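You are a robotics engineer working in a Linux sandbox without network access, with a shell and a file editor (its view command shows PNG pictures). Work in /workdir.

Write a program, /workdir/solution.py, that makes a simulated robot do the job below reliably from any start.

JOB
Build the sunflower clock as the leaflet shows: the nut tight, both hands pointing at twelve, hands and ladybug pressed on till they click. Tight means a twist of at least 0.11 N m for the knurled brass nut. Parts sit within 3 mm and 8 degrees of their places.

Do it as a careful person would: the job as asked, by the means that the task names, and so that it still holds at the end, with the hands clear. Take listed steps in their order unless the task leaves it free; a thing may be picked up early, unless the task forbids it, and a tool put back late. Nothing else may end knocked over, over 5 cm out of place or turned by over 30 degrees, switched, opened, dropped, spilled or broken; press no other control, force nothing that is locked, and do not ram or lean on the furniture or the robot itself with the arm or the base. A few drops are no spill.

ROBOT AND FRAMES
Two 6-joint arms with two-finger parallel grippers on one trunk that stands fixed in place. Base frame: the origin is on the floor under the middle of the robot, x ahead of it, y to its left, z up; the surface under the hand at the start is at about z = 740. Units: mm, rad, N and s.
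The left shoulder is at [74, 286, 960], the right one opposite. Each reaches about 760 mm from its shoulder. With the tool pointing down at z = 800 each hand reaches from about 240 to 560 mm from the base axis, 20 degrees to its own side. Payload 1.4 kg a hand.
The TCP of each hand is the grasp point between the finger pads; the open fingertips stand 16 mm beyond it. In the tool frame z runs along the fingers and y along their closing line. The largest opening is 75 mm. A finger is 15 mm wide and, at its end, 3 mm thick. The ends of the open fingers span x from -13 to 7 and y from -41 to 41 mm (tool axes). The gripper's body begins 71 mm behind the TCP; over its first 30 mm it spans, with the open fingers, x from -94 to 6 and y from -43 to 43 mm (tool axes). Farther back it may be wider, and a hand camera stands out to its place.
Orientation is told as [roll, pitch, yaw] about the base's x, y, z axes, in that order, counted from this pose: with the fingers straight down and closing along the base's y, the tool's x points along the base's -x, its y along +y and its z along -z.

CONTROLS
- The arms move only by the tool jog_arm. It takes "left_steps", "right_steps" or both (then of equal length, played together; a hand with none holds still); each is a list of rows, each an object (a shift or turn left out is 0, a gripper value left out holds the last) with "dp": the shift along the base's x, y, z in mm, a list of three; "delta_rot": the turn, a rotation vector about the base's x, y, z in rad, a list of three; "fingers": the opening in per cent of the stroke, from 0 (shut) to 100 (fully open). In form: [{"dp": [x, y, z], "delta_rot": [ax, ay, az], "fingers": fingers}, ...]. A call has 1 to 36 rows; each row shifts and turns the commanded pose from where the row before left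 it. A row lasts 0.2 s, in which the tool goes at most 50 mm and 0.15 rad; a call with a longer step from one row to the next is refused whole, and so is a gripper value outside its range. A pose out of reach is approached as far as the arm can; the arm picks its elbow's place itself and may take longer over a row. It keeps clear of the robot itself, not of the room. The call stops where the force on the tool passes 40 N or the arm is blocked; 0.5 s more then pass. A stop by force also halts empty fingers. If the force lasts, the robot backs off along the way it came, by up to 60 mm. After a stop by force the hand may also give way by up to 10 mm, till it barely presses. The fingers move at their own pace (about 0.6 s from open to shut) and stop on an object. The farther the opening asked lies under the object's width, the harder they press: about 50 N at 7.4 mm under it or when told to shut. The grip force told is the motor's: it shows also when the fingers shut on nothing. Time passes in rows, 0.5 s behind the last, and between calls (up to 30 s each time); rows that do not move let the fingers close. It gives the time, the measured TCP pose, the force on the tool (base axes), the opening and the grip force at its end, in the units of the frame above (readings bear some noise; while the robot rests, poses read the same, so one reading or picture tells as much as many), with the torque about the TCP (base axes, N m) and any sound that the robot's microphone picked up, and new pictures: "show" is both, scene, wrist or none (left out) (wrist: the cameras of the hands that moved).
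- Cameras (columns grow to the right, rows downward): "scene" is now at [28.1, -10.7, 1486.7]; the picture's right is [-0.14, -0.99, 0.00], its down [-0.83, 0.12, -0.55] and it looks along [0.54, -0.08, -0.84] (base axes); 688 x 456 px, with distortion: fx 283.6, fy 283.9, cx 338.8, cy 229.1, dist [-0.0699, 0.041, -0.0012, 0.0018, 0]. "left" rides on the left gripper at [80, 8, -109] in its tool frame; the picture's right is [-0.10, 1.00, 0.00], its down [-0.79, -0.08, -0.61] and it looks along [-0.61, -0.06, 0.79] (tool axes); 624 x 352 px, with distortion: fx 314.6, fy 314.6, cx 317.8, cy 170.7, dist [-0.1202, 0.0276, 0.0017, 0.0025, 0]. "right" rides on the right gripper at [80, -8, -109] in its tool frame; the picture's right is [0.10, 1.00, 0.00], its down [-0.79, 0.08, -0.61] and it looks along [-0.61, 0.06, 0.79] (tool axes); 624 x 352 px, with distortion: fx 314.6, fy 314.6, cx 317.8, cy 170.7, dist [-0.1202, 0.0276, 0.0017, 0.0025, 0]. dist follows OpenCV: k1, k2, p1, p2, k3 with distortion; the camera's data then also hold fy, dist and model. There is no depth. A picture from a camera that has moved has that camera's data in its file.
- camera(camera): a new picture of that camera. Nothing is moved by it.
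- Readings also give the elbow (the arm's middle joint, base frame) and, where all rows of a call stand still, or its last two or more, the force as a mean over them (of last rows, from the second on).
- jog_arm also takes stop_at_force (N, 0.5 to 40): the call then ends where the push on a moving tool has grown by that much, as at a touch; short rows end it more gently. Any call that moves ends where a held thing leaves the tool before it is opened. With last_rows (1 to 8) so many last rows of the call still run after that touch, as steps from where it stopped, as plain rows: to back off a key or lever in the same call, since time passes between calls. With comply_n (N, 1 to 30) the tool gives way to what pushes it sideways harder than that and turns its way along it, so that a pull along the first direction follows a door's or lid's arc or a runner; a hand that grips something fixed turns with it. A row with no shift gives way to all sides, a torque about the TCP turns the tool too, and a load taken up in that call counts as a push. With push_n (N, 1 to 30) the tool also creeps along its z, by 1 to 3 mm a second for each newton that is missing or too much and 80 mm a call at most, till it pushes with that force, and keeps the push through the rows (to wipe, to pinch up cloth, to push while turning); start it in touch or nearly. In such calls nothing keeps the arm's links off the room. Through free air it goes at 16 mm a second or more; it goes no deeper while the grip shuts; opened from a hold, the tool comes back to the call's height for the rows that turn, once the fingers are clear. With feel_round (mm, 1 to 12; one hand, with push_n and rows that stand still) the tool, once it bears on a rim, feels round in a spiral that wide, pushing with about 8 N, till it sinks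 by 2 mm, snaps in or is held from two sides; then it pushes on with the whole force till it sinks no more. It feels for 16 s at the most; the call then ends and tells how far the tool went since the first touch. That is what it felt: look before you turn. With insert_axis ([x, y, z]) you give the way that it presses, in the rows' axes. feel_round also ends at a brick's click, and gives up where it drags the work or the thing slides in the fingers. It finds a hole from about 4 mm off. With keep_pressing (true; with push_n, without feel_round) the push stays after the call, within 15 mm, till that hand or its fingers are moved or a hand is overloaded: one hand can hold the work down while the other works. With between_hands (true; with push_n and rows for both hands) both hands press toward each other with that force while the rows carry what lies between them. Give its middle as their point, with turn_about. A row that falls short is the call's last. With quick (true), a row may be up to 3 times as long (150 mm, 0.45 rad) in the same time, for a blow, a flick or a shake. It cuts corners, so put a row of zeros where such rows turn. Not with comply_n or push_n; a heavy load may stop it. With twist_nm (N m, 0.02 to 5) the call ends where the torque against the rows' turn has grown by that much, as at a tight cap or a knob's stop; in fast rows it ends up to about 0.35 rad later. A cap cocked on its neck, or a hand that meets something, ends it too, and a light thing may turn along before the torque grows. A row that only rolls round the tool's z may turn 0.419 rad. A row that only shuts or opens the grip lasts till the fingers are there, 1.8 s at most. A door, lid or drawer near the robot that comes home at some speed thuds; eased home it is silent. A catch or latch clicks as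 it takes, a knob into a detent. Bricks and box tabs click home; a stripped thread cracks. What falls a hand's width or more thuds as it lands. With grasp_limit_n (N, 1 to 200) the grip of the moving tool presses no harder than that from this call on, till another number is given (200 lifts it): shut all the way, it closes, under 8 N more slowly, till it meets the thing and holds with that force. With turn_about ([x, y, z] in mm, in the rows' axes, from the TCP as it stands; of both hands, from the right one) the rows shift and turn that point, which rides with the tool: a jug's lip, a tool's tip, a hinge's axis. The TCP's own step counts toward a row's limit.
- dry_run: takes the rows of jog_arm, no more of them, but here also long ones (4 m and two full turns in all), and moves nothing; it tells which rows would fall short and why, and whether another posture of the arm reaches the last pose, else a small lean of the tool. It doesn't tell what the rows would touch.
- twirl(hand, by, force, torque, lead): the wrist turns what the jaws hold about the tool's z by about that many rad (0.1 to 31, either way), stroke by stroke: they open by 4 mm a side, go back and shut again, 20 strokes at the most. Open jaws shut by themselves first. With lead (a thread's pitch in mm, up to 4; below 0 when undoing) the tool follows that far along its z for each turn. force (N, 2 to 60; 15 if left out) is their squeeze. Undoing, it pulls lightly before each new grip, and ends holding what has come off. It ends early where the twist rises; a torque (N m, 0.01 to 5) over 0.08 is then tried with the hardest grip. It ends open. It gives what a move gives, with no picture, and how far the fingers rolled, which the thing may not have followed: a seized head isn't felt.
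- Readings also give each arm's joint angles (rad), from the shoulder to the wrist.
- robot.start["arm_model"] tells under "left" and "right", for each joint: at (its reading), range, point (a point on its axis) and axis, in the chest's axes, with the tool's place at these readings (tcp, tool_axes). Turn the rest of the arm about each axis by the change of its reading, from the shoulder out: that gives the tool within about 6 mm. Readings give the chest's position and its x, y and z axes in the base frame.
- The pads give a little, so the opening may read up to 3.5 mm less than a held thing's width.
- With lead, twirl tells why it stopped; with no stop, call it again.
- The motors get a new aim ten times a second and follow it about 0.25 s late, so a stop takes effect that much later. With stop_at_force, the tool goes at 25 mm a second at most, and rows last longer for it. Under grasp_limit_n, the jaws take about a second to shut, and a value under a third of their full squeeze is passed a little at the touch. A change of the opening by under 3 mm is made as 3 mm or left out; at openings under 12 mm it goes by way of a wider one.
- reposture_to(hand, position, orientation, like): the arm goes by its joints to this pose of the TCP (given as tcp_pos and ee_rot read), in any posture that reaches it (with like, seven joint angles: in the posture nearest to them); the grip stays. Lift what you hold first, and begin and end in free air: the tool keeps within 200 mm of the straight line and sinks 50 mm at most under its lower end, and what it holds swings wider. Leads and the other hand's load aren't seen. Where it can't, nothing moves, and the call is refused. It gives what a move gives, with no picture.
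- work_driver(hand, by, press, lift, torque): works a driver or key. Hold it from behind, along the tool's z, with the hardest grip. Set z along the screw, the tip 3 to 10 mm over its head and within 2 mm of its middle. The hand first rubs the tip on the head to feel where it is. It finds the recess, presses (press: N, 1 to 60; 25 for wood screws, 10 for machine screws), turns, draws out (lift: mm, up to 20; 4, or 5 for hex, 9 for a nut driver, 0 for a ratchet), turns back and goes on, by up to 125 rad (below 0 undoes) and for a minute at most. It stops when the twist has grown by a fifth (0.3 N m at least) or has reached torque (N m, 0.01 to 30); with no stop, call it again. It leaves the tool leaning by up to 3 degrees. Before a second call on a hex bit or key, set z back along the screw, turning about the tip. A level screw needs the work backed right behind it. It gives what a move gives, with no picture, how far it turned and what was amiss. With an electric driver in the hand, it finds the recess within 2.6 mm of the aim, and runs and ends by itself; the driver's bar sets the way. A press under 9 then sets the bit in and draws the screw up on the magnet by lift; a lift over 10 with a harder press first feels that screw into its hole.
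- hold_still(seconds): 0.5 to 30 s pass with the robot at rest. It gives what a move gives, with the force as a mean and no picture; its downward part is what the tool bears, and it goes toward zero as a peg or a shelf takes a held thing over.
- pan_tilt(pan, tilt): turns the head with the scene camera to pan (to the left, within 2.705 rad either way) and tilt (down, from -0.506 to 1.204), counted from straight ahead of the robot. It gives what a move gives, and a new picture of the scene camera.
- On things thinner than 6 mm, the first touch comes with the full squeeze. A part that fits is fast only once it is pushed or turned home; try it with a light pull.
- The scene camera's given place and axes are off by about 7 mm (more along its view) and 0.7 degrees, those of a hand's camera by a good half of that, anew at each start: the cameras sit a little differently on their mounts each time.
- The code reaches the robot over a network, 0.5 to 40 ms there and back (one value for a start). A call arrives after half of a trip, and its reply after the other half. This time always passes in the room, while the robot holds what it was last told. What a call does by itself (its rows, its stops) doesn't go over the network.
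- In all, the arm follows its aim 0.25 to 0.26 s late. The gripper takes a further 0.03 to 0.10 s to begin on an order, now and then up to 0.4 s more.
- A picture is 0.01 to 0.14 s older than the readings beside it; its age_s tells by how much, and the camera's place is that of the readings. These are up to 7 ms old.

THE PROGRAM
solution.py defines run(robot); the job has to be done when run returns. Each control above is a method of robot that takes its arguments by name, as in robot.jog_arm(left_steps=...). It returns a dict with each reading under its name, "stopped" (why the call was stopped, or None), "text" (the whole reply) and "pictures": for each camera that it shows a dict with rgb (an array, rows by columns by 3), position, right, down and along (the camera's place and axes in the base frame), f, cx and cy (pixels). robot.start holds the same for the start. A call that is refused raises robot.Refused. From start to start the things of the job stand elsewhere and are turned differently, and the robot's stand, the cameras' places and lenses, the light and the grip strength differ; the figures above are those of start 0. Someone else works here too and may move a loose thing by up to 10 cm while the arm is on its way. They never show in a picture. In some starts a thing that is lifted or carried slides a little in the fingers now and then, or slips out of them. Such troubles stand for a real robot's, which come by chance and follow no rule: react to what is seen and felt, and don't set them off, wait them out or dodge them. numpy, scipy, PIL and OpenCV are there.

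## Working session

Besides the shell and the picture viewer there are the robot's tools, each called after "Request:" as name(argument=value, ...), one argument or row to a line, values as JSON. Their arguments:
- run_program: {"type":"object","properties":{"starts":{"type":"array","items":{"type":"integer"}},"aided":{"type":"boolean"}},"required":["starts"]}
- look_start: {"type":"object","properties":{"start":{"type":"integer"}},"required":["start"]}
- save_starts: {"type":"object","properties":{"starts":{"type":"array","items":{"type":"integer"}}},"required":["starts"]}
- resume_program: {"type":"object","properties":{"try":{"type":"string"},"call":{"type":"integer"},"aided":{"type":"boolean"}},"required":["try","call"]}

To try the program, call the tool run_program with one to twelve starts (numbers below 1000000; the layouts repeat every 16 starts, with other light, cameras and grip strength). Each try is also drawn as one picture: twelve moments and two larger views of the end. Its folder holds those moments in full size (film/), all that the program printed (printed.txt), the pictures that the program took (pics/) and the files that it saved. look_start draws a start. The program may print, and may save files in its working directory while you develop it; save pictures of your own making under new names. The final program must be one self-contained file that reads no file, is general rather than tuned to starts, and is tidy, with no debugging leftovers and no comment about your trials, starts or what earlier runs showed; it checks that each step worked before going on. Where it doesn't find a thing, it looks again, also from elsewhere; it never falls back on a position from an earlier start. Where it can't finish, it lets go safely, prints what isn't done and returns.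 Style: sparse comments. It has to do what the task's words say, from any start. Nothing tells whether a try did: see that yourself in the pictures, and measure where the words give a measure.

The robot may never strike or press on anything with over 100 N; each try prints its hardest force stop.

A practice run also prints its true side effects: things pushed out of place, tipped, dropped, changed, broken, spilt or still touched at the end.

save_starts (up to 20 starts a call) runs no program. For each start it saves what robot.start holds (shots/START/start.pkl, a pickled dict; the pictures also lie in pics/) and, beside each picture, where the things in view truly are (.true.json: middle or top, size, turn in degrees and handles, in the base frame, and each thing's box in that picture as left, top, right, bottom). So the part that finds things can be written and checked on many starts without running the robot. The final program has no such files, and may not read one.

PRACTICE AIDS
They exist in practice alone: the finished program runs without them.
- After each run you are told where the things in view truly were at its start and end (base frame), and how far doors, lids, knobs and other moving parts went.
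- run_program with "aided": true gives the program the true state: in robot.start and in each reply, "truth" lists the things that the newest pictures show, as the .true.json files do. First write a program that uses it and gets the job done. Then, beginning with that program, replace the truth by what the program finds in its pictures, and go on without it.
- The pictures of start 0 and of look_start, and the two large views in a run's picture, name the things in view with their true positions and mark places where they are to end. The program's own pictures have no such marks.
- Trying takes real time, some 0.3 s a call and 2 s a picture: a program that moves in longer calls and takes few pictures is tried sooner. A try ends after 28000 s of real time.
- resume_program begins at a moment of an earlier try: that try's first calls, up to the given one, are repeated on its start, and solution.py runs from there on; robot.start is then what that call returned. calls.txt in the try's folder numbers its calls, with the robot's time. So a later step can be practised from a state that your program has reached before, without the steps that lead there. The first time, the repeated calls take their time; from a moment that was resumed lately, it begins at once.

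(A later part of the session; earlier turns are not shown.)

```bash
cd /workdir && ls && wc -l src/* && cat build.sh && cat dev/h.py && cat src/60_plan.py
```

```text
build.sh
dev
old
pics
runs
shots
solution.py
src
start0
view
   113 src/10_geom.py
   294 src/20_vision.py
    32 src/25_hand.py
   140 src/30_parts.py
   127 src/35_find.py
    63 src/40_kin.py
   203 src/45_arm.py
   286 src/50_bench.py
   219 src/60_plan.py
   374 src/70_hands.py
   222 src/80_job.py
  2073 total
#!/bin/sh
# usage: build.sh [dev file to append]; without one, the final program
cd /workdir
if [ -n "$1" ]; then cat src/[0-9]*.py $1 > solution.py; else cat src/[0-9]*.py | grep -v '#D$' > solution.py; fi


import sys,time,pickle,os;sys.path.insert(0,'/workdir/dev');import rec
np.set_printoptions(precision=1,suppress=True,linewidth=200)
DEG=np.array([1,1,1,57.3,57.3,57.3]);REC=None
def log(*a):
    if REC is not None: print('[%d]'%REC.n,*a,file=REC.txt,flush=True)
    elif os.environ.get('V'): print(*a)
def truth(reply):
    out=[]
    for t in reply.get('truth',[]):
        n=t['name'];c=t['centre'];y=math.radians(t['yaw'])
        k=[k for k in ('back','movement','orange petal','yellow petal','leaf','dial') if k in n][0]
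        if k=='back': T=flat(c[0],c[1],740,y+math.pi/2)@flat(48.5,0,0)
        elif k in('movement','dial'): T=flat(c[0],c[1],740+24*(k=='dial'),y+math.pi/2)
        else: T=flat(c[0],c[1],740,y)@flat(-24 if k=='leaf' else -21.5,0,0)
        out.append((k,T))
    return out
NAMED={**SHAPES,'nuttop':NUT_TOP,'stand':STAND,'leaflet':LEAFLET}
class Pk(pickle.Pickler):
    def persistent_id(s,o):
        if isinstance(o,Shape): return ('shape',[k for k,v in NAMED.items() if v is o][0])
        if isinstance(o,rec.Rec): return ('robot',)
        if isinstance(o,type) and o.__name__ in('Job','Hands','Planner','Arm','Chain','Thing'): return ('class',o.__name__)
        if isinstance(o,dict) and 'pictures' in o: return ('reply',)
class Un(pickle.Unpickler):
    def persistent_load(s,p): return NAMED[p[1]] if p[0]=='shape' else REC if p[0]=='robot' else globals()[p[1]] if p[0]=='class' else None
class Halt(Exception): pass
LIMIT=int(open('/workdir/dev/limit.txt').read()) if os.path.exists('/workdir/dev/limit.txt') else 99999
def snapshot(job):
    if REC is None: return
    if REC.n>LIMIT: raise Halt()
    import io;b=io.BytesIO();Pk(b).dump(job);REC.note('job',b.getvalue())
def upgrade(a):
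    a.__dict__.setdefault('shift',np.zeros(3))
    if hasattr(a,'centre'):
        a.aim=a.chain.fk(a.chain.ik(a.aim)-a.centre);a.wear=np.ones(6);del a.centre,a.friction
def restore(folder,n):
    import io;return Un(io.BytesIO([o for k,t,name,kw,o in rec.load(folder) if name=='note' and k==n][-1])).load()
if 'run' in globals():
  _run=run
  def run(robot):
    global REC
    REC=rec.Rec(robot);REC.txt=open('log.txt','w');t0=time.time()
    try:
        if os.path.exists('/workdir/dev/resume.txt') and robot.start['t']>0:
            folder,n=open('/workdir/dev/resume.txt').read().split();job=restore(folder,int(n));REC.n=int(n);job.__dict__.setdefault('failures',collections.Counter())
            for a in job.arms:
                a.reply=robot.start
                upgrade(a)
            try: job.work()
            except Trouble as e: print('Not done',e)
            job.stand_down()
        else: _run(REC)
    except Halt: print('halted')
    finally: print('real %.0f s, %d calls'%(time.time()-t0,REC.n))


# ---------------------------------------------------------------- choosing a way

PITCHES = (0.0, -0.2, -0.35, -0.5, -0.63, -0.75, -0.85, -0.92, -0.98, 0.13, 0.25)
DETOUR = 0.6
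ELBOW_ROOM = Shape([("", rod(180, 0, 1))], step=100)


@functools.lru_cache(maxsize=None)
def hold(kind, pitch, yaw):
    """The tool's pose in the frame of the part that it takes."""
    x, z, _ = HOLDS[kind][yaw]
    R = stance((0, 0, 0), yaw, pitch)[:3, :3]
    anchor = 4 if pitch < 0 else -3.5 if kind == "ladybug" else -2 * (pitch > 0)
    z += 3 * abs(math.sin(pitch)) + max(0.0, 40 * (-pitch - 0.92)) * (z < 5)
    return pose(np.array([x, 0, z]) - R @ [anchor, 0, TIP], R)


def foremost(scores):
    """The better ways of each arm."""
    ranked = [sorted((w for w in scores if w[0].side == side), key=scores.get, reverse=True) for side in SIDE]
    return [way for ways in ranked for n, way in enumerate(ways[:24]) if n < 4 or scores[way] > scores[ways[0]] - 0.35]


def beyond(P, points):
    """How far points of the plane lie outside the hull of others."""
    walls = ConvexHull(points[:, :2]).equations
    return (P[..., :2] @ walls[:, :2].T + walls[:, 2]).max(-1)


def apart(P, things):
    return np.min([np.full(P.shape[:-1], 99.0)] + [beyond(P, apply(T, b)) for s, T in things for b in s.blocks], axis=0)


def covered(shape, T, things):
    """Whether a part can't be lifted without one of the things."""
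    P = apply(T, shape.points[::3])
    return gap(np.vstack([P + UP * h for h in (14, 22)]), [(s, U) for s, U in things if s in KINDS]) < -0.5


def between(A, B, n):
    """Level poses from A to B, A left out."""
    turn = wrap(heading(B) - heading(A))
    return [flat(*(A + (B - A) * s)[:3, 3], heading(A) + turn * s) for s in np.arange(1, n + 1) / n]


class Planner(Bench):
    """A way is (arm, pitch, yaw): the tool's lean about its closing line, and its heading on the part."""

    def rate(self, kind, T, way, things, lift=50, push=2.0):
        """How well a way serves for the part at the pose T; None if it doesn't."""
        arm, pitch, yaw = way
        U, width = T @ hold(kind, pitch, yaw), HOLDS[kind][yaw][2]
        slack = arm.slack(U, width + 16, push)
        if slack > 0.012:
            slack = min(slack, arm.slack(raised(U, lift)), arm.slack(stand_off(U), width + 16))
        if slack <= 0.012:
            return None
        points = arm.points(width + 8)
        if apply(U, points[-18:])[:, 2].min() < TABLE + 2.5:
            return None
        room = min(gap(apply(V, points), things) for V in (U, stand_off(U, 20)))
        if room < 0.5:
            return None
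        awkward = 0.1 * abs(math.sin(yaw)) * (kind in SNAPS) + 0.1 * (width > 60) + 0.2 * self.failures[kind, way]
        return 2.5 * min(slack - 0.08, 0) + 0.04 * min(room - 5, 0) - 0.5 * pitch ** 2 - 0.1 * abs(pitch) - awkward

    def ways(self, kind):
        return list(itertools.product(self.arms, PITCHES, HOLDS[kind]))

    def takes(self, thing, T, ways=None):
        things = [(s, U) for s, U in self.obstacles(thing) if norm((U - T)[:2, 3]) < s.radius + 200]
        if covered(thing.shape, T, things):
            return {}
        rated = ((way, self.rate(thing.kind, T, way, things)) for way in ways or self.ways(thing.kind))
        return {way: score for way, score in rated if score is not None}

    def puts(self, kind, seat, clock, things):
        if kind == "nut":
            spans = {(arm, pitch): np.ptp(self.stroke(arm, pitch, clock)) for arm in self.arms for pitch in PITCHES}
            return {way: 0.15 * min(spans[way[:2]] - 2.5, 0) - 2 * way[1] ** 2 for way in self.ways(kind) if spans[way[:2]] > 0.5}
        lift, push = LEDGES[kind][0] - seat[2, 3] + 25, 33 if kind in SNAPS else 7
        rated = ((way, self.rate(kind, clock @ seat, way, things, lift, push)) for way in self.ways(kind))
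        hiding = 4.0 if kind == "dial" else 1.5
        return {way: score - hiding * way[1] ** 2 - max(0, way[1]) for way, score in rated if score is not None}

    def stroke(self, arm, pitch, clock):
        """The widest span of headings through which the arm can turn the nut."""
        seat, G = levelled(clock, TABLE) @ SEATS["nut"][0], hold("nut", pitch, 0)
        yaws = arm.bearing(seat[:3, 3]) + np.arange(-2.2, 2.21, 0.1)
        free = [all(arm.slack(flat(*seat[:3, 3], a) @ raised(G, h)) > 0.035 for h in (0, 35)) for a in yaws]
        spans = [[a for a, _ in group] for ok, group in itertools.groupby(zip(yaws, free), lambda pair: pair[1]) if ok]
        widest = max(spans, key=len, default=[0])
        return widest[0], widest[-1]

    def finished(self, clock):
        return [(s, clock @ T) for s, T in self.built + [(SHAPES[k], T) for k in BRINKS for T in self.open[k]]]

    def places(self, thing, shunned=()):
        """Points of the table that have room for the thing's middle, the nearest to the clock first."""
        x, y = np.meshgrid(np.arange(250, 620, 20.0), np.arange(-560, 500, 20.0))
        P, size = np.c_[x.ravel(), y.ravel()], thing.shape.bound
        taken = self.obstacles(thing) + self.finished(self.clock) + list(shunned)
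        room = np.minimum(apart(P, taken) - 8, -beyond(P, self.ground))
        order = np.argsort(np.hypot(*(P - [380, self.clock[1, 3]]).T) - 4 * np.minimum(room, size + 22))
        return [P[k] for k in order if room[k] > size + 4]

    def relay(self, thing, takes, puts, shunned=()):
        """The score of a way and a pose on the table to bring the thing to, from where one of the puts can take it."""
        options, ideal = [], 1.3 * max(takes.values()) + max(puts.values())
        for n, place in enumerate(self.places(thing, shunned)[:150]):
            if len({k for *_, k in options}) > 5 and max(options, key=lambda option: option[0])[0] > ideal - 0.01 * n:
                break
            for yaw in ANY:
                T = flat(*place, TABLE, yaw) @ pose(-thing.shape.middle * [1, 1, 0])
                there = self.takes(thing, T, foremost(takes))
                onward = self.takes(thing, T, foremost(puts)) if there else None
                if onward:
                    way = max(there, key=lambda w: there[w] + takes[w])
                    score = 0.3 * there[way] + takes[way] + max(onward[w] + puts[w] for w in onward) - 0.002 * n
                    options.append((score, way, T, n))
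        return max(options, key=lambda option: option[0], default=(-9, None, None, 0))[:3]

    def plan(self, kind):
        """The next move for this kind: the thing, a seat, a way to take it, and a pose on the table if it goes by one."""
        things, seats = [t for t in self.loose if t.kind == kind], self.open[kind]
        if not things:
            raise Trouble("no %s is to be seen" % kind)
        takes = [self.takes(t, t.T) for t in things]
        puts = [self.puts(kind, s, self.clock, self.obstacles()) for s in seats]
        direct = [[max(((a[w] + b[w], w) for w in a if w in b), key=lambda pair: pair[0], default=(-9, None))
                   for b in puts] for a in takes]
        relayed = np.add.outer(*([max(a.values(), default=-3) for a in rated] for rated in (takes, puts))) - DETOUR
        worth = np.maximum(relayed, [[score for score, _ in row] for row in direct])

        def urge(pair):
            i, j = pair
            way = direct[i][j][1] if worth[i, j] > relayed[i, j] else max(takes[i], key=takes[i].get, default=None)
            return worth[i, j] + (way is not None and 0.6 * (not way[0].parked))

        i, j = max(zip(*linear_sum_assignment(-worth)), key=urge)
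        score, way = direct[i][j]
        if takes[i] and puts[j] and score < relayed[i, j]:
            other, carry, T = self.relay(things[i], takes[i], puts[j])
            if other - DETOUR > score:
                return things[i], seats[j], carry, T
        return things[i], seats[j], way, None

    def strain(self, clock):
        """How far beyond easy reach the open seats would lie."""
        total = 0.0
        for kind, seats in self.open.items():
            arms = self.arms
            if kind in ON_RACK:
                arms = [min(arms, key=lambda arm: norm(self.rack[:3, 3] - arm.chain.base))]
            for seat in seats:
                p = apply(clock @ seat, SHAPES[kind].middle * (kind not in ON_RACK))
                reach = min(norm((p - arm.chain.base)[:2]) for arm in arms)
                total += (max(0, reach - (440 if kind in ON_RACK else 490), 3 * (265 - p[0])) / 50) ** 2
        return total

    def shut_out(self, thing, by):
        """The ways to take a thing that there would be without these obstacles."""
        rest = [(s, T) for s, T in self.obstacles(thing) if not any(s is other and np.array_equal(T, U) for other, U in by)]
        ways = [] if covered(thing.shape, thing.T, rest) else self.ways(thing.kind)
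        return [way for way in ways if self.rate(thing.kind, thing.T, way, rest) is not None]

    def frees(self, thing, ways, things):
        free = any(self.rate(thing.kind, thing.T, way, things) is not None for way in ways)
        return free and not covered(thing.shape, thing.T, things)

    def aside(self, things, shunned):
        """One of these loose things, a way to take it and a pose to bring it to, clear of the shunned; or None."""
        for thing in things:
            if takes := self.takes(thing, thing.T):
                _, way, T = self.relay(thing, takes, takes, shunned)
                if way:
                    return thing, way, T
        return None

    def clearing(self, blocked):
        """The move aside of a loose thing that is in the way to the blocked one; or None."""
        near = [t for t in self.loose if t is not blocked and not t.racked and norm(t.middle - blocked.middle) < 200]
        hindering = [[t for t in near if not self.frees(blocked, [way], [(t.shape, t.T)])]
                     for way in self.shut_out(blocked, [(t.shape, t.T) for t in near])]
        return self.aside(min(hindering, key=len, default=[]), [(ELBOW_ROOM, pose(blocked.middle))])

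    def better_place(self, blocked=None):
        """A way to take the clock by its movement, a pose to slide it to and the loose things in its path; or None.

        There its open seats are nearer, or it is out of the way to the blocked thing."""
        ways = self.shut_out(blocked, self.obstacles()[:len(self.built)]) if blocked else None
        clock, seat = levelled(self.clock, TABLE), SEATS["movement"][0]
        mine = [(s, T) for s, T in self.built if s is not SHAPES["movement"]]
        others = self.obstacles()[len(self.built):]
        light = [t for t in self.loose if t.kind != "dial" and not t.racked and self.takes(t, t.T)]
        fixed = [(s, T) for s, T in others if not any(T is t.T for t in light)]
        now, then = (np.vstack([apply(T, s.points[s.points[:, 2] < 0.1][::3]) for s, T in parts])
                     for parts in (mine, self.finished(HERE)))
        goals = [flat(*(clock[:3, 3] + [x, y, 0]), heading(clock) + a)
                 for x in range(-140, 61, 20) for y in range(-120, 121, 20) for a in (0, 0.4, -0.4, 0.9, -0.9, 1.5, -1.5)]
        costs = [self.strain(T) + norm((T - clock)[:2, 3]) / 100 + abs(wrap(heading(T) - heading(clock))) for T in goals]
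        here = self.puts("movement", seat, clock, [(s, clock @ T) for s, T in mine] + others)
        most, best = self.strain(clock) + 8 if ways else 0.7 * self.strain(clock) - 0.5, None
        for k in np.argsort(costs):
            if costs[k] >= most or beyond(apply(goals[k], now), self.ground).max() > 3:
                continue
            if ways and not self.frees(blocked, ways, [(s, goals[k] @ T) for s, T in self.built]):
                continue
            path = between(clock, goals[k], 6)
            swept = np.vstack([apply(T, now) for T in path] + [apply(goals[k], then)])
            hit = [t for t in light if apart(swept, [(t.shape, t.T)]).min() < 10]
            if costs[k] + 1.5 * len(hit) < most and apart(swept, fixed).min() > min(10, apart(apply(clock, now), fixed).min()):
                for way in sorted(here, key=here.get, reverse=True):
                    if all(self.rate("movement", T @ seat, way, others) is not None for T in path[1::2]):
                        most, best = costs[k] + 1.5 * len(hit), (way, goals[k], hit)
                        break
        return best
```

```bash
cd /workdir && cat src/70_hands.py src/80_job.py
```

```text
# ---------------------------------------------------------------- handling parts

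class Hands(Planner):
    """The part in hand is held, and H is its pose in the tool's frame."""

    def opening(self, arm, U, width, things):
        """The widest opening that keeps the fingers well clear at the pose U."""
        rooms = {w: min(4, gap(apply(U, arm.points(w)), things)) for w in np.minimum(75, width + np.array([16, 12, 8]))}
        return float(max(rooms, key=rooms.get))

    def close_in(self, arm, U):
        for _ in range(3):
            arm.line(U, step=10)
            miss = (arm.T - U)[:3, 3]
            if abs(miss[2]) < 1.5 and norm(miss) < 3:
                return
        if norm(miss) > 4.5:
            raise Trouble("the fingers don't get down to their place")

    def take(self, thing, way):
        """Grips the thing; gives False if it lies otherwise than planned."""
        arm, pitch, yaw = self.way = way
        G, width, planned = hold(thing.kind, pitch, yaw), HOLDS[thing.kind][yaw][2], thing.T
        lookout = self.vantage(arm, thing.middle, [0]) if pitch < -0.6 else None
        self.travel(arm, stand_off(planned @ G) if lookout is None else lookout, min(75, width + 16), show=True)
        self.rescan(arm.view(), thing)
        moved = untwist(inv(planned @ G) @ thing.T @ G)
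        if norm(moved[:3]) > 22 or norm(moved[3:]) > 0.3 or not self.takes(thing, thing.T, [way]):
            return False
        opening = self.opening(arm, thing.T @ G, width, self.obstacles(thing))
        if lookout is not None:
            self.travel(arm, raised(stand_off(thing.T @ G, 22), 25))
        arm.line(stand_off(thing.T @ G, 22), step=25 if lookout is None else 8, opening=opening, show=True)
        found = self.pin_down(arm.view(), thing, thing.T)
        if found.good(0.35, 10):
            thing.T = found.T
        elif found.total >= 10:
            self.lose(thing, "the %s isn't under the fingers")
        self.close_in(arm, thing.T @ G)
        H = inv(arm.T) @ thing.T
        log("   miss", untwist(G @ H) * DEG)  #D
        H[1, 3] -= (H @ G)[1, 3]
        arm.grip(0, show=True)
        if abs(arm.width - width + 1) > 3.5:
            self.lose(thing, "the fingers missed the %s")
        self.loose.remove(thing)
        self.held, self.H, thing.racked = thing, H, False
        found = self.in_hand(arm, arm.view(), (6, 4, 3, 2, 2), [2, 1, 0.3, 0.015, 0.015, 0.08])
        if found.good(0.35, 12):
            self.H = inv(arm.T) @ found.T
        return True

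    def in_hand(self, arm, view, reaches, sigma, shape=None, tipped=0.0):
        """Fits the held part; sigma is about the pinch, with y along the closing line."""
        x, z, _ = HOLDS[self.held.kind][self.way[2]]
        pinch = flat(x, 0, z + 3, self.way[2])
        T = arm.T @ self.H @ pinch @ pose(R=about(1, tipped)) @ inv(pinch)
        return self.pin_down(view, self.held, T, (0,), reaches, sigma, pinch, shape)

    def has_slipped(self, arm):
        return arm.width < HOLDS[self.held.kind][self.way[2]][2] - 6

    def let_go(self, arm, lift=40):
        """Opens, rises and looks."""
        width = HOLDS[self.held.kind][self.way[2]][2] if self.held else arm.width
        near = [(s, T) for s, T in self.obstacles() if gap(apply(arm.T, arm.points(width + 3)), [(s, T)]) > 0.5]
        self.held = None
        arm.grip(self.opening(arm, arm.T, width, near))
        arm.line(raised(arm.T, lift), show=True)

    def put_down(self, arm, T):
        thing = self.held
        self.travel(arm, raised(T, 22) @ inv(self.H), show=True)
        self.check_grip(arm, arm.view())
        path = arm.straight(arm.T, T @ inv(self.H), 8)
        self.touch(arm, path + path[-1:], 1.5)
        thing.T = levelled(arm.T @ self.H, T[2, 3])
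        self.loose.append(thing)
        self.let_go(arm)
        self.rescan(arm.view(), thing)

    def touch(self, arm, path, push, **options):
        """Follows a path that may end in contact, with a push at its end."""
        why = arm.follow(path, free=False, push=np.r_[np.zeros(len(path)), push / 2, push][2:], **options)
        if why:
            raise Trouble("the %s arm was stopped: %s" % (arm.side, why))

    def check_grip(self, arm, view):
        """Takes note if the part has slid in the fingers."""
        if self.has_slipped(arm):
            raise Trouble("the %s has slipped out" % self.held.kind)
        T, P = arm.T @ self.H, self.held.shape.points
        P, shape = P[view.within(view.project(apply(T, P)))], NUT_TOP if self.held.kind == "nut" else None
        large = self.held.kind in BRINKS
        found = self.in_hand(arm, view, (6, 4, 3, 2, 2), [1.5 + large, 0.7, 1 + 1.5 * large, 0.015, 0.03, 0.06], shape)
        if not found.good(0.85, 15):
            wide = [self.in_hand(arm, view, (16, 12, 8, 5, 3, 2, 2), [5, 0.7, 4, 0.015, 0.15, 0.15], shape)]
            wide += [self.in_hand(arm, view, (8, 5, 3, 2, 2), [1.5, 0.7, 1, 0.015, 0.1, 0.06], shape, a) for a in (0.2, -0.2)]
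            found = max([found] + wide, key=lambda f: f.share + 0.15 * (f is found))
        shift = np.linalg.norm(view.project(apply(found.T, P)) - view.project(apply(T, P)), axis=1).mean()
        if found.good(0.5, 15) and shift > 1.5 or large and found.good(0.6, 25):
            shift > 1.5 and log("   SLID %.1f px" % shift)  #D
            self.H = inv(arm.T) @ found.T

    def regard(self, arm, far=False, others=()):
        """Brings the clock and the part in hand up to date with the newest picture."""
        view = arm.view()
        mine = [(self.held.shape, arm.T @ self.H)] if self.held else others
        clock = self.clock_in(view, [4, 4, 3, 0.015, 0.015, 0.02 + 0.03 * far], (16, 12) * far + (8, 5, 3, 2, 2), mine)
        if clock is None:
            raise Trouble("the clock isn't where it was")
        self.clock = clock
        if self.held:
            self.check_grip(arm, view)
        return view

    def off(self, arm, seat):
        """The held part's pose as seen from the seat."""
        return inv(self.clock @ seat) @ arm.T @ self.H

    def hover(self, arm, seat, h):
        for _ in range(3):
            arm.line(raised(self.clock @ seat, h) @ inv(self.H), show=True)
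            if self.off(arm, seat)[2, 3] > h - 4.5:
                break
        self.regard(arm)
        log("  hover", untwist(self.off(arm, seat)) * DEG)  #D

    def approach(self, arm, seat):
        """Brings the held part over its seat; gives the height above the seat of the first ledge to aim for."""
        kind = self.held.kind
        top, first = LEDGES[kind][0] - seat[2, 3], TIGHTEST.get(kind, LEDGES[kind][0]) - seat[2, 3]
        for _ in range(3):
            self.travel(arm, raised(self.clock @ seat, top + 22) @ inv(self.H), show=True)
            self.regard(arm, far=True)
            log("  over", untwist(self.off(arm, seat)) * DEG)  #D
            if norm(self.off(arm, seat)[:2, 3]) < 12:
                break
        if arm.slack(self.clock @ seat @ inv(self.H)) <= 0 or lean(self.H @ hold(kind, *self.way[1:])) > 0.35:
            raise Trouble("the %s can't be brought to its seat as it is held" % kind)
        self.hover(arm, seat, top + 7)
        if first < top:
            self.hover(arm, seat, first + 5)
        return first

    def sink(self, arm, seat, level, push=0.0):
        """Lowers the part straight toward a height above its seat; gives the height that it gets to."""
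        path = arm.straight(arm.T, raised(arm.T, min(-0.5, level - self.off(arm, seat)[2, 3])), 5)
        self.touch(arm, path + path[-1:] * bool(push), push)
        return self.off(arm, seat)[2, 3]

    def descend(self, arm, seat, aim, ledges, floor):
        """Lowers the part gently past the ledges; gives the one that it comes to stand on and where, or None."""
        within = 0.45 if self.held.kind in SNAPS else 0.7
        for _ in range(3):
            if self.off(arm, seat)[2, 3] < ledges[0] + 3:
                arm.follow([arm.joints - np.eye(6)[1] * 0.01])
            turn = arm.aim_at(self.H, self.clock @ seat @ flat(*aim, ledges[0]), within)
            self.touch(arm, [arm.joints + np.eye(6)[1] * (turn + 0.004)], 0)
            log("  aimed", aim, untwist(self.off(arm, seat)) * DEG)  #D
            if norm(self.off(arm, seat)[:2, 3] - aim) < 1.6 or self.off(arm, seat)[2, 3] < ledges[0] - 2.8:
                break
        for ledge in ledges:
            height = self.sink(arm, seat, ledge - 3.5)
            stood = self.off(arm, seat)[:3, 3]
            if height > ledge - 2.5 and self.sink(arm, seat, ledge - 1, 3.0) > ledge - 3.3:
                return ledge, stood
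        height = self.sink(arm, seat, floor, 2.5)
        ledge = min(ledges + [floor + (self.held.kind in SNAPS)], key=lambda z: abs(z - height))
        return (ledge if ledge in ledges else None), stood

    def insert(self, arm, seat, floor=0.0):
        """Lowers the held part into its seat; where it comes to stand on a ledge, tries again close by."""
        kind = self.held.kind
        first, ledges = self.approach(arm, seat), [z - seat[2, 3] for z in LEDGES[kind]]
        spots = np.array(list(itertools.product(np.arange(-3, 3.1, 0.25), repeat=2)))
        close = np.linalg.norm(spots[:, None] - spots, axis=2) < 0.75
        sight = unit(inv(self.clock @ seat)[:2, :3] @ (arm.T @ arm.mount)[:3, 2])
        chance = np.exp(-0.5 * (spots @ sight) ** 2 - (spots @ [-sight[1], sight[0]]) ** 2)
        for _ in range(20):
            arm.heard = ""
            ledge, stood = self.descend(arm, seat, spots[(close @ chance).argmax()], [z for z in ledges if z <= first], floor)
            log("  landed", ledge, stood, untwist(self.off(arm, seat)) * DEG, arm.reply[arm.side + "_contact_force"], arm.heard)  #D
            if kind == "dial" and ledge in (None, ledges[-1]):
                if self.turn_in(arm, seat):
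                    return
            elif ledge is None and (self.press_home(arm) if kind in SNAPS else kind == "nut" or self.bed_in(arm, seat)):
                return
            elif ledge is not None:
                first = min(ledges, key=lambda z: abs(z - stood[2]))
                T = arm.T @ self.H
                ray = (T - arm.T @ arm.mount)[:3, 3]
                self.H = inv(arm.T) @ pose(ray * np.clip(0.7 * (first - stood[2]), -2.5, 2.5) / ray[2]) @ T
            chance *= np.where(np.linalg.norm(spots - stood[:2], axis=1) < 0.75, 0.25, 1)
            arm.bear(arm.T, 0, rows=1)
            self.hover(arm, seat, first + 6)
        raise Trouble("the %s doesn't go into its seat" % kind)

    def bed_in(self, arm, seat):
        """Presses the part down lightly, and sees that it has gone down and not merely tipped in the fingers."""
        if self.held.kind in BRINKS and self.off(arm, seat)[2, 3] > 2.2:
            return False
        self.sink(arm, seat, 0, 4.0)
        arm.bear(arm.T, 0, rows=1, show=True)
        before = self.H
        self.check_grip(arm, arm.view())
        log("  bedded", untwist(self.off(arm, seat)) * DEG)  #D
        return self.off(arm, seat)[2, 3] < 4.5 and lean(inv(before) @ self.H) < 0.17

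    def turn_in(self, arm, seat):
        """Turns the dial to and fro till its pin drops in."""
        for swing in (0, 0.05, 0.11, 0.2):
            turns = np.r_[np.arange(0, swing, 0.015), np.arange(swing, -swing, -0.015), np.arange(-swing, 0, 0.03), 0]
            path = [arm.chain.ik(self.clock @ seat @ flat(0, 0, 0, a) @ inv(self.H)) for a in turns]
            if swing:
                arm.follow(path, free=False, push=2.5)
                log("  turned", untwist(self.off(arm, seat)) * DEG)  #D
            if self.off(arm, seat)[2, 3] < 2.5:
                self.sink(arm, seat, 0, 4.0)
                arm.bear(arm.T, 0, rows=1)
                self.built = [(s, seat_of(s, T) if s in (SHAPES["orange petal"], SHAPES["yellow petal"]) else T) for s, T in self.built]
                return True
        return False

    def press_home(self, arm):
        """Presses till the part clicks."""
        T = arm.T
        for force in (12, 17, 23, 30):
            if not arm.heard:
                arm.bear(T, force)
                log("  press", force, arm.reply[arm.side + "_contact_force"], arm.heard, (arm.T - T)[:3, 3])  #D
        clicked = bool(arm.heard)
        arm.bear(raised(T, -1.0 * clicked), 0)
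        return clicked

    def settled(self, view, kind, seat, others):
        """The best fit of a part about its seat, with its pose on the clock, and whether it sits there."""
        shape, sigma, reaches = SHAPES[kind], [1, 1, 0.7, 0.02, 0.06, 0.06], (6, 4, 3, 2, 2)
        if kind == "nut":
            shape, sigma, reaches = NUT_TOP, [0.7, 0.7, 4, 0.02, 0.02, 0.01], (9,) + reaches
        elif kind in SNAPS:
            sigma = [1, 1, 0.3, 0.02, 0.02, 0.1]
        x = BRINKS.get(kind, 0)
        brink = pose((x, 0, 3.5 * (kind == "nut")))
        starts = [(pose(R=about(1, a)), sigma) for a in ((0.12, 0, 0.26) if x else (0,))]
        if x:
            starts.append((pose((7 - x, 0, 5), about(1, 0.35)) @ pose((x - 7, 0, 0)), [2, 1, 2, 0.04, 0.08, 0.06]))
        fits = [refine(view, [(shape, pose((-x, 0, 0)))], self.clock @ seat @ brink @ T, s, others, reaches) for T, s in starts]
        found = max(fits, key=lambda f: f.share + 0.04 * (f is fits[0]))
        E = inv(self.clock @ seat @ brink) @ found.T
        log("  settled %s %s %d" % (kind, " ".join("%.2f" % f.share for f in fits), found.total), untwist(E) * DEG)  #D
        sits = norm(E[:2, 3]) < 2.8 and abs(E[2, 3]) < (7 if kind == "nut" else 3) and lean(E) < 0.33
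        sits &= kind in SNAPS or abs(heading(E)) < 0.14
        found.T = seat @ brink @ (pose(R=E[:3, :3]) if sits and kind != "nut" else E) @ pose((-x, 0, 0))
        return found, sits

    def seated(self, view, kind, seat):
        """The part's pose on the clock if the picture shows it in its seat (the nut: on its thread), else None."""
        found, sits = self.settled(view, kind, seat, [(s, self.clock @ T) for s, T in self.built])
        return found.T if sits and found.good(0.3 if kind == "movement" else 0.4, 12) else None

    def inspect(self, view):
        """Notes how the petals and leaves droop; the seat of one that has left it counts as open again."""
        for entry in [(s, T) for s, T in self.built if KINDS[s] in BRINKS]:
            rest = [(s, T) for s, T in self.built if T is not entry[1]]
            kind, seat = KINDS[entry[0]], seat_of(*entry)
            found, sits = self.settled(view, kind, seat, [(s, self.clock @ T) for s, T in rest])
            if sits and found.good(0.6, 20):
                self.built = rest + [(entry[0], found.T)]
            elif found.total > 45 and (found.share < 0.25 or not sits and found.share > 0.8):
                self.built, self.lost = rest, apply(self.clock @ seat, entry[0].middle)
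                self.open[kind].append(seat)
                raise Trouble("a %s has left its seat" % kind)

    def tick_off(self, kind, seat, T):
        self.built.append((NUT_TOP if kind == "nut" else SHAPES[kind], seat if kind in ("movement", "dial") else T))
< truncated lines 279-295 >
...way, goal):
        """Slides the clock over the table by its movement."""
        arm, pitch, yaw = way
        G, planned = SEATS["movement"][0] @ hold("movement", pitch, yaw), self.clock
        self.travel(arm, stand_off(planned @ G), 68, show=True)
        self.regard(arm, far=True)
        if norm((self.clock - planned)[:2, 3]) > 15:
            return
        arm.line(stand_off(self.clock @ G, 22), show=True)
        self.regard(arm)
        self.close_in(arm, self.clock @ G)
        arm.grip(0)
        start, H = levelled(self.clock, self.clock[2, 3]), inv(arm.T) @ self.clock
        n = math.ceil(max(norm((goal - start)[:2, 3]) / 8, abs(wrap(heading(goal) - heading(start))) / 0.06))
        arm.follow([arm.chain.ik(T @ inv(H)) for T in between(start, levelled(goal, start[2, 3]), n)], free=False, push=1.5)
        arm.bear(arm.T, 0, rows=1)
        self.clock = levelled(arm.T @ H, start[2, 3])
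        self.let_go(arm)
        self.inspect(self.regard(arm, far=True))

    def twist_on(self, arm):
        """The moment with which the nut resists a clockwise turn, friction included."""
        axis = arm.T[:3, 2]
        return float(np.array(arm.reply[arm.side + "_moment"]) @ axis / axis[2])

    def is_tight(self, arm, idle):
        """Whether several readings agree on a twist well over what the nut needs."""
        readings = [self.twist_on(arm) - idle]
        while len(readings) < 5 and np.mean(readings) > TIGHT:
            arm.jog([{}])
            readings.append(self.twist_on(arm) - idle)
        log("  twist", np.array(readings) * 100, arm.heard)  #D
        return np.mean(readings) > TIGHT + 0.06

    def screw(self, arm, pitch):
        """Runs the nut down its thread stroke by stroke, and tightens it."""
        seat, G = SEATS["nut"][0], hold("nut", pitch, 0)
        low, high = self.stroke(arm, pitch, self.clock)
        idle, careful, run = [0.04], 0, 0.0

        def at(yaw, h=0.0):
            return flat(*(self.clock @ seat)[:3, 3], yaw) @ raised(G, h)

        def path(a, b, step, h=0.0):
            return [arm.chain.ik(at(yaw, h)) for yaw in np.linspace(a, b, max(1, math.ceil(abs(b - a) / step)) + 1)[1:]]

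        def now():
            return (low + high) / 2 + wrap(heading(arm.T @ inv(G)) - (low + high) / 2)

        while run < 80:
            back = arm.straight(arm.T, at(now(), 10), 10) + path(now(), high, 0.14, 10) + [arm.chain.ik(at(high, 9))]
            arm.glide(back, opening=42, show=True)
            self.seated(self.regard(arm), "nut", seat)
            self.close_in(arm, at(high))
            arm.grip(0)
            if abs(arm.width - 24.7) > 3.5:
                break
            while now() - low > 0.25:
                start = now()
                if careful:
                    arm.follow(path(start, start - 0.15, 0.04) + [arm.chain.ik(at(start - 0.15))] * 2, free=False, push=8.0)
                    log("  slow %.2f %.3f" % (run, start - now()), "lead %.3f" % (arm.chain.ik(arm.aim) - arm.q)[5])  #D
                    if self.is_tight(arm, np.median(idle)):
                        arm.bear(at(now()), 0, rows=2)
                        return self.let_go(arm)
                    careful = careful - 1 if self.twist_on(arm) - np.median(idle) < TIGHT else 3
                elif arm.follow(path(start, low, 0.14), free=False, push=4.0, twist_nm=0.14):
                    careful = 3
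                    log("  stop %.1f %.2f" % (run + start - now(), self.twist_on(arm)), arm.reply["stopped"][:30] if arm.reply["stopped"] else "")  #D
                else:
                    careful = 3 * (self.twist_on(arm) - np.median(idle) > TIGHT)
                    idle.append(self.twist_on(arm))
                    log("  stroke %.1f %.2f" % (run + start - now(), self.twist_on(arm)), (inv(at(now())) @ arm.T)[:3, 3])  #D
                run += max(0.1, start - now())
                if run > 80:
                    break
            arm.bear(at(now()), 0, rows=1)
            arm.grip(42)
        self.threaded, self.lost = False, apply(self.clock, seat[:3, 3])
        raise Trouble("the nut doesn't take the thread")


# ---------------------------------------------------------------- the job

class Job(Hands):
    def __init__(self, robot):
        super().__init__(robot)
        self.slides, self.inspected = 0, False
        self.way = self.placed = None

    def nearest(self, p):
        return min(self.arms, key=lambda arm: norm((p - arm.chain.base)[:2]) + 100 * (arm is not self.working))

    def ready(self, arm):
        """Whether the arm was calibrated already; it is afterwards."""
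        return arm.calibrated or bool(self.calibrate(arm))

    def hard_to_reach(self, kind, seat):
        """Whether the clock should come nearer; once the dial is on, it can't be taken any more."""
        if kind == "dial":
            seats = [(k, s) for k in self.open for s in self.open[k]]
            return any(max(self.puts(k, s, self.clock, []).values(), default=-9) < -0.2 for k, s in seats)
        return max(self.puts(kind, seat, self.clock, self.obstacles()).values(), default=-9) < -0.5

    def look_over(self):
        """Inspects the petals and leaves from two sides before the dial covers them."""
        arm = self.nearest(self.clock[:3, 3])
        self.ready(arm)
        for side in (1, -1):
            if (T := self.vantage(arm, apply(self.clock, (0, 0, DECK)), (0.8 * side, 0.4 * side, 0))) is not None:
                self.travel(arm, T, 75, show=True)
                self.inspect(self.regard(arm, far=True))
        self.inspected = not any(self.open[kind] for kind in BRINKS)

    def tighten(self):
        puts = self.puts("nut", None, self.clock, [])
        if not puts:
            raise Trouble("the nut is out of reach")
        arm, pitch, _ = max(puts, key=lambda way: puts[way] + 0.2 * (way[0] is self.working))
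        if self.ready(arm):
            low, high = self.stroke(arm, pitch, self.clock)
            if arm.parked or norm((arm.T - self.clock)[:2, 3]) > 25:
                self.travel(arm, flat(*apply(self.clock, (0, 0, 95)), (low + high) / 2) @ hold("nut", pitch, 0), 42, True)
                self.regard(arm, far=True)
            self.screw(arm, pitch)
            self.tick_off("nut", *self.open["nut"] * 2)

    def advance(self, kind):
        """One move toward having a part of this kind in its seat."""
        if kind == "nut" and self.threaded:
            return self.tighten()
        thing, seat, way, T = self.plan(kind)
        log("PLAN", kind, thing.T[:2, 3], way and (way[0].side, way[1], round(way[2], 2)), "seat", seat[:2, 3], "via", None if T is None else T[:2, 3])  #D
        blocked, aside = None if self.takes(thing, thing.T) else thing, None
        movable = self.slides < 4 and not self.open["movement"] and self.open["dial"]
        if movable and (blocked or self.hard_to_reach(kind, seat)) and (better := self.better_place(blocked)):
            carry, goal, hit = better
            log("SLIDE", untwist(inv(self.clock) @ goal) * DEG, [t.kind for t in hit])  #D
            aside = self.aside(hit, [part for U in between(self.clock, goal, 6) for part in self.finished(U)])
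            if not hit:
                if self.ready(carry[0]):
                    self.slides += 1
                    self.slide(carry, goal)
                return
        if kind == "dial" and not self.inspected:
            return self.look_over()
        if blocked and not aside:
            aside = self.clearing(thing)
        if kind in BRINKS and not aside:
            under = [t for t in self.loose if t is not thing and not t.racked
                     and apart(apply(t.T, t.shape.points), [(thing.shape, self.clock @ seat)]).min() < 1]
            aside = self.aside(under, [])
        if aside:
            log("ASIDE", aside[0].kind)  #D
            thing, way, T = aside
        if way is None:
            self.lose(thing, "the %s can't be brought to its seat")
        arm, self.placed = way[0], None
        if self.ready(arm) and self.take(thing, way):
            if T is not None:
                self.put_down(arm, T)
            elif kind == "nut":
                low, high = self.stroke(arm, way[1], self.clock)
                yaw = np.clip(arm.bearing(self.clock[:3, 3]), low + 0.2, high - 0.2) - way[2]
                self.insert(arm, seat @ flat(0, 0, 0, yaw - heading(self.clock)), THREAD_START - seat[2, 3])
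                self.threaded = True
                self.let_go(arm, 20)
            else:
                self.install(arm, seat)

    def withdraw(self):
        """Lifts the working hand out of whatever it is in."""
        arm = self.working
        if self.held and self.has_slipped(arm):
            self.lost, self.held = apply(arm.T @ self.H, self.held.shape.middle), None
        if not arm.parked:
            arm.bear(arm.T, 0, rows=1)
            if not self.held:
                arm.grip(arm.width + 10)
            arm.follow(arm.straight(arm.T, raised(arm.T, max(20, 840 - arm.T[2, 3]))), free=False)

    def lay_aside(self):
        """Puts the held part down on a free spot."""
        thing, arm = self.held, self.working
        poses = (flat(*place, TABLE, yaw) @ pose(-thing.shape.middle * [1, 1, 0]) for place in self.places(thing) for yaw in ANY)
        if thing.kind == "dial" and STAND in self.fixtures:
            poses = itertools.chain(poses, (self.fixtures[STAND] @ flat(0, 0, DIAL_STAND, yaw) for yaw in ANY))
        for T in poses:
            U = T @ inv(self.H)
            if min(arm.slack(V, 75) for V in (U, raised(U, 40))) > 0.02 and gap(apply(U, arm.points(arm.width + 10)), self.obstacles()) > 1:
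                return self.put_down(arm, T)
        raise Trouble("there is no room to put the %s down" % thing.kind)

    def rests(self, view, thing, T):
        """The poses along the line of sight through T at which the thing would lie on something."""
        P, things = apply(T, thing.shape.points[::2]), self.obstacles()
        ray = apply(T, thing.shape.middle) - view.T[:3, 3]
        shifts = [ray / ray[2] * (TABLE + h - P[:, 2].min()) for h in range(75)]
        free = [False] + [gap(P + shift, things) > -0.5 for shift in shifts]
        return [pose(shift) @ T for shift, below, here in zip(shifts, free, free[1:]) if here and not below]

    def pick_out(self, view, kind, site):
        """Looks in a picture for a stray part near the site, wherever it has come to rest."""
        thing, fits = Thing(kind, HERE), []
        for rough in spot(view, [(thing.shape, HERE)], TABLE + 15, around(pose(site), 140), 6, bare=False, least=0.35):
            for T in self.rests(view, thing, rough):
                if self.is_new(Thing(kind, T)):
                    fits.append(self.pin_down(view, thing, T, TURNS.get(kind, (0,)), (14, 10, 7, 5, 3, 2, 2), [6, 6, 2, 0.2, 0.2, 0.3]))
        for found in sorted(fits, key=lambda f: -f.share)[:3]:
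            for T in sorted(self.rests(view, thing, found.T), key=lambda T: norm((T - found.T)[:3, 3]))[:1]:
                if lean(T) < 0.12 and T[2, 3] < TABLE + 6:
                    T = levelled(T, TABLE)
                again = self.pin_down(view, thing, T)
                thing.T = again.T
                if again.good(0.5, 14) and self.is_new(thing):
                    return self.loose.append(thing)

    def check_seats(self, view, kind):
        """Takes note of a missing part that sits in a seat after all."""
        for seat in self.open[kind]:
            T = self.seated(view, kind, seat) if self.missing(kind) else None
            if T is None:
                continue
            if kind == "nut":
                self.threaded = True
            elif kind in SNAPS and self.placed != kind:
                self.loose.append(Thing(kind, raised(self.clock @ T, 2)))
            else:
                self.tick_off(kind, seat, T)

    def hunt(self, kind):
        """Looks for a missing part with the hands' cameras: where it was last, on the clock, then all over."""
        sweep = [np.array([x, y, TABLE]) for y in (-130, 130, -380, 380, -600) for x in (350, 570)]
        for n, site in enumerate([self.lost] * 3 * (self.lost is not None) + [self.clock[:3, 3]] + sweep):
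            site, arm = np.r_[site[:2], TABLE + 15], self.nearest(site)
            self.ready(arm)
            if (T := self.vantage(arm, site, np.roll([0, 1.0, -1.0], n))) is not None:
                self.travel(arm, T, 75, show=True)
                view = arm.view()
                clock = self.clock_in(view, [6, 6, 3, 0.015, 0.015, 0.05], (16, 12, 8, 5, 3, 2, 2))
                if clock is not None:
                    self.clock = clock
                    self.check_seats(view, kind)
                if self.missing(kind):
                    self.pick_out(view, kind, site)
                log("HUNT", kind, site, self.missing(kind))  #D
            if not self.missing(kind):
                return
        raise Trouble("the %s is not to be found" % kind)

    def recover(self, kind):
        self.withdraw()
        self.survey()
        self.inspected = False
        if self.held:
            self.lay_aside()
        elif self.missing(kind) and (self.lost is not None or all(t.kind != kind for t in self.loose)):
            self.hunt(kind)
        self.lost = None

    def work(self):
        moves, troubles, upset = dict.fromkeys(SEATS, 0), dict.fromkeys(SEATS, 0), False
        while kind := next((kind for kind in SEATS if self.open[kind]), None):
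            snapshot(self)  #D
            moves[kind] += 1
            if moves[kind] > 18 + 6 * len(SEATS[kind]):
                raise Trouble("the %s doesn't get done" % kind)
            try:
                if not any(arm.calibrated for arm in self.arms):
                    self.survey()
                    self.calibrate(self.nearest(self.clock[:3, 3]))
                elif upset:
                    self.recover(kind)
                else:
                    self.advance(kind)
                upset = False
            except Trouble as trouble:
                troubles[kind], upset = troubles[kind] + 1, True
                self.failures[kind, self.way] += 1
                log("TROUBLE", trouble)  #D
                if troubles[kind] > 7 + len(SEATS[kind]):
                    raise

    def stand_down(self):
        """Leaves the hands empty and clear of the work."""
        with contextlib.suppress(Trouble):
            if any(self.open.values()):
                self.withdraw()
            if self.held:
                self.lay_aside()
        for arm in self.arms:
            with contextlib.suppress(Trouble):
                self.park(arm)


def run(robot):
    job = Job(robot)
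    try:
        job.work()
    except Trouble as trouble:
        print("Not done: %s (%s)." % (", ".join(kind for kind in SEATS if job.open[kind]), trouble))
    job.stand_down()
```

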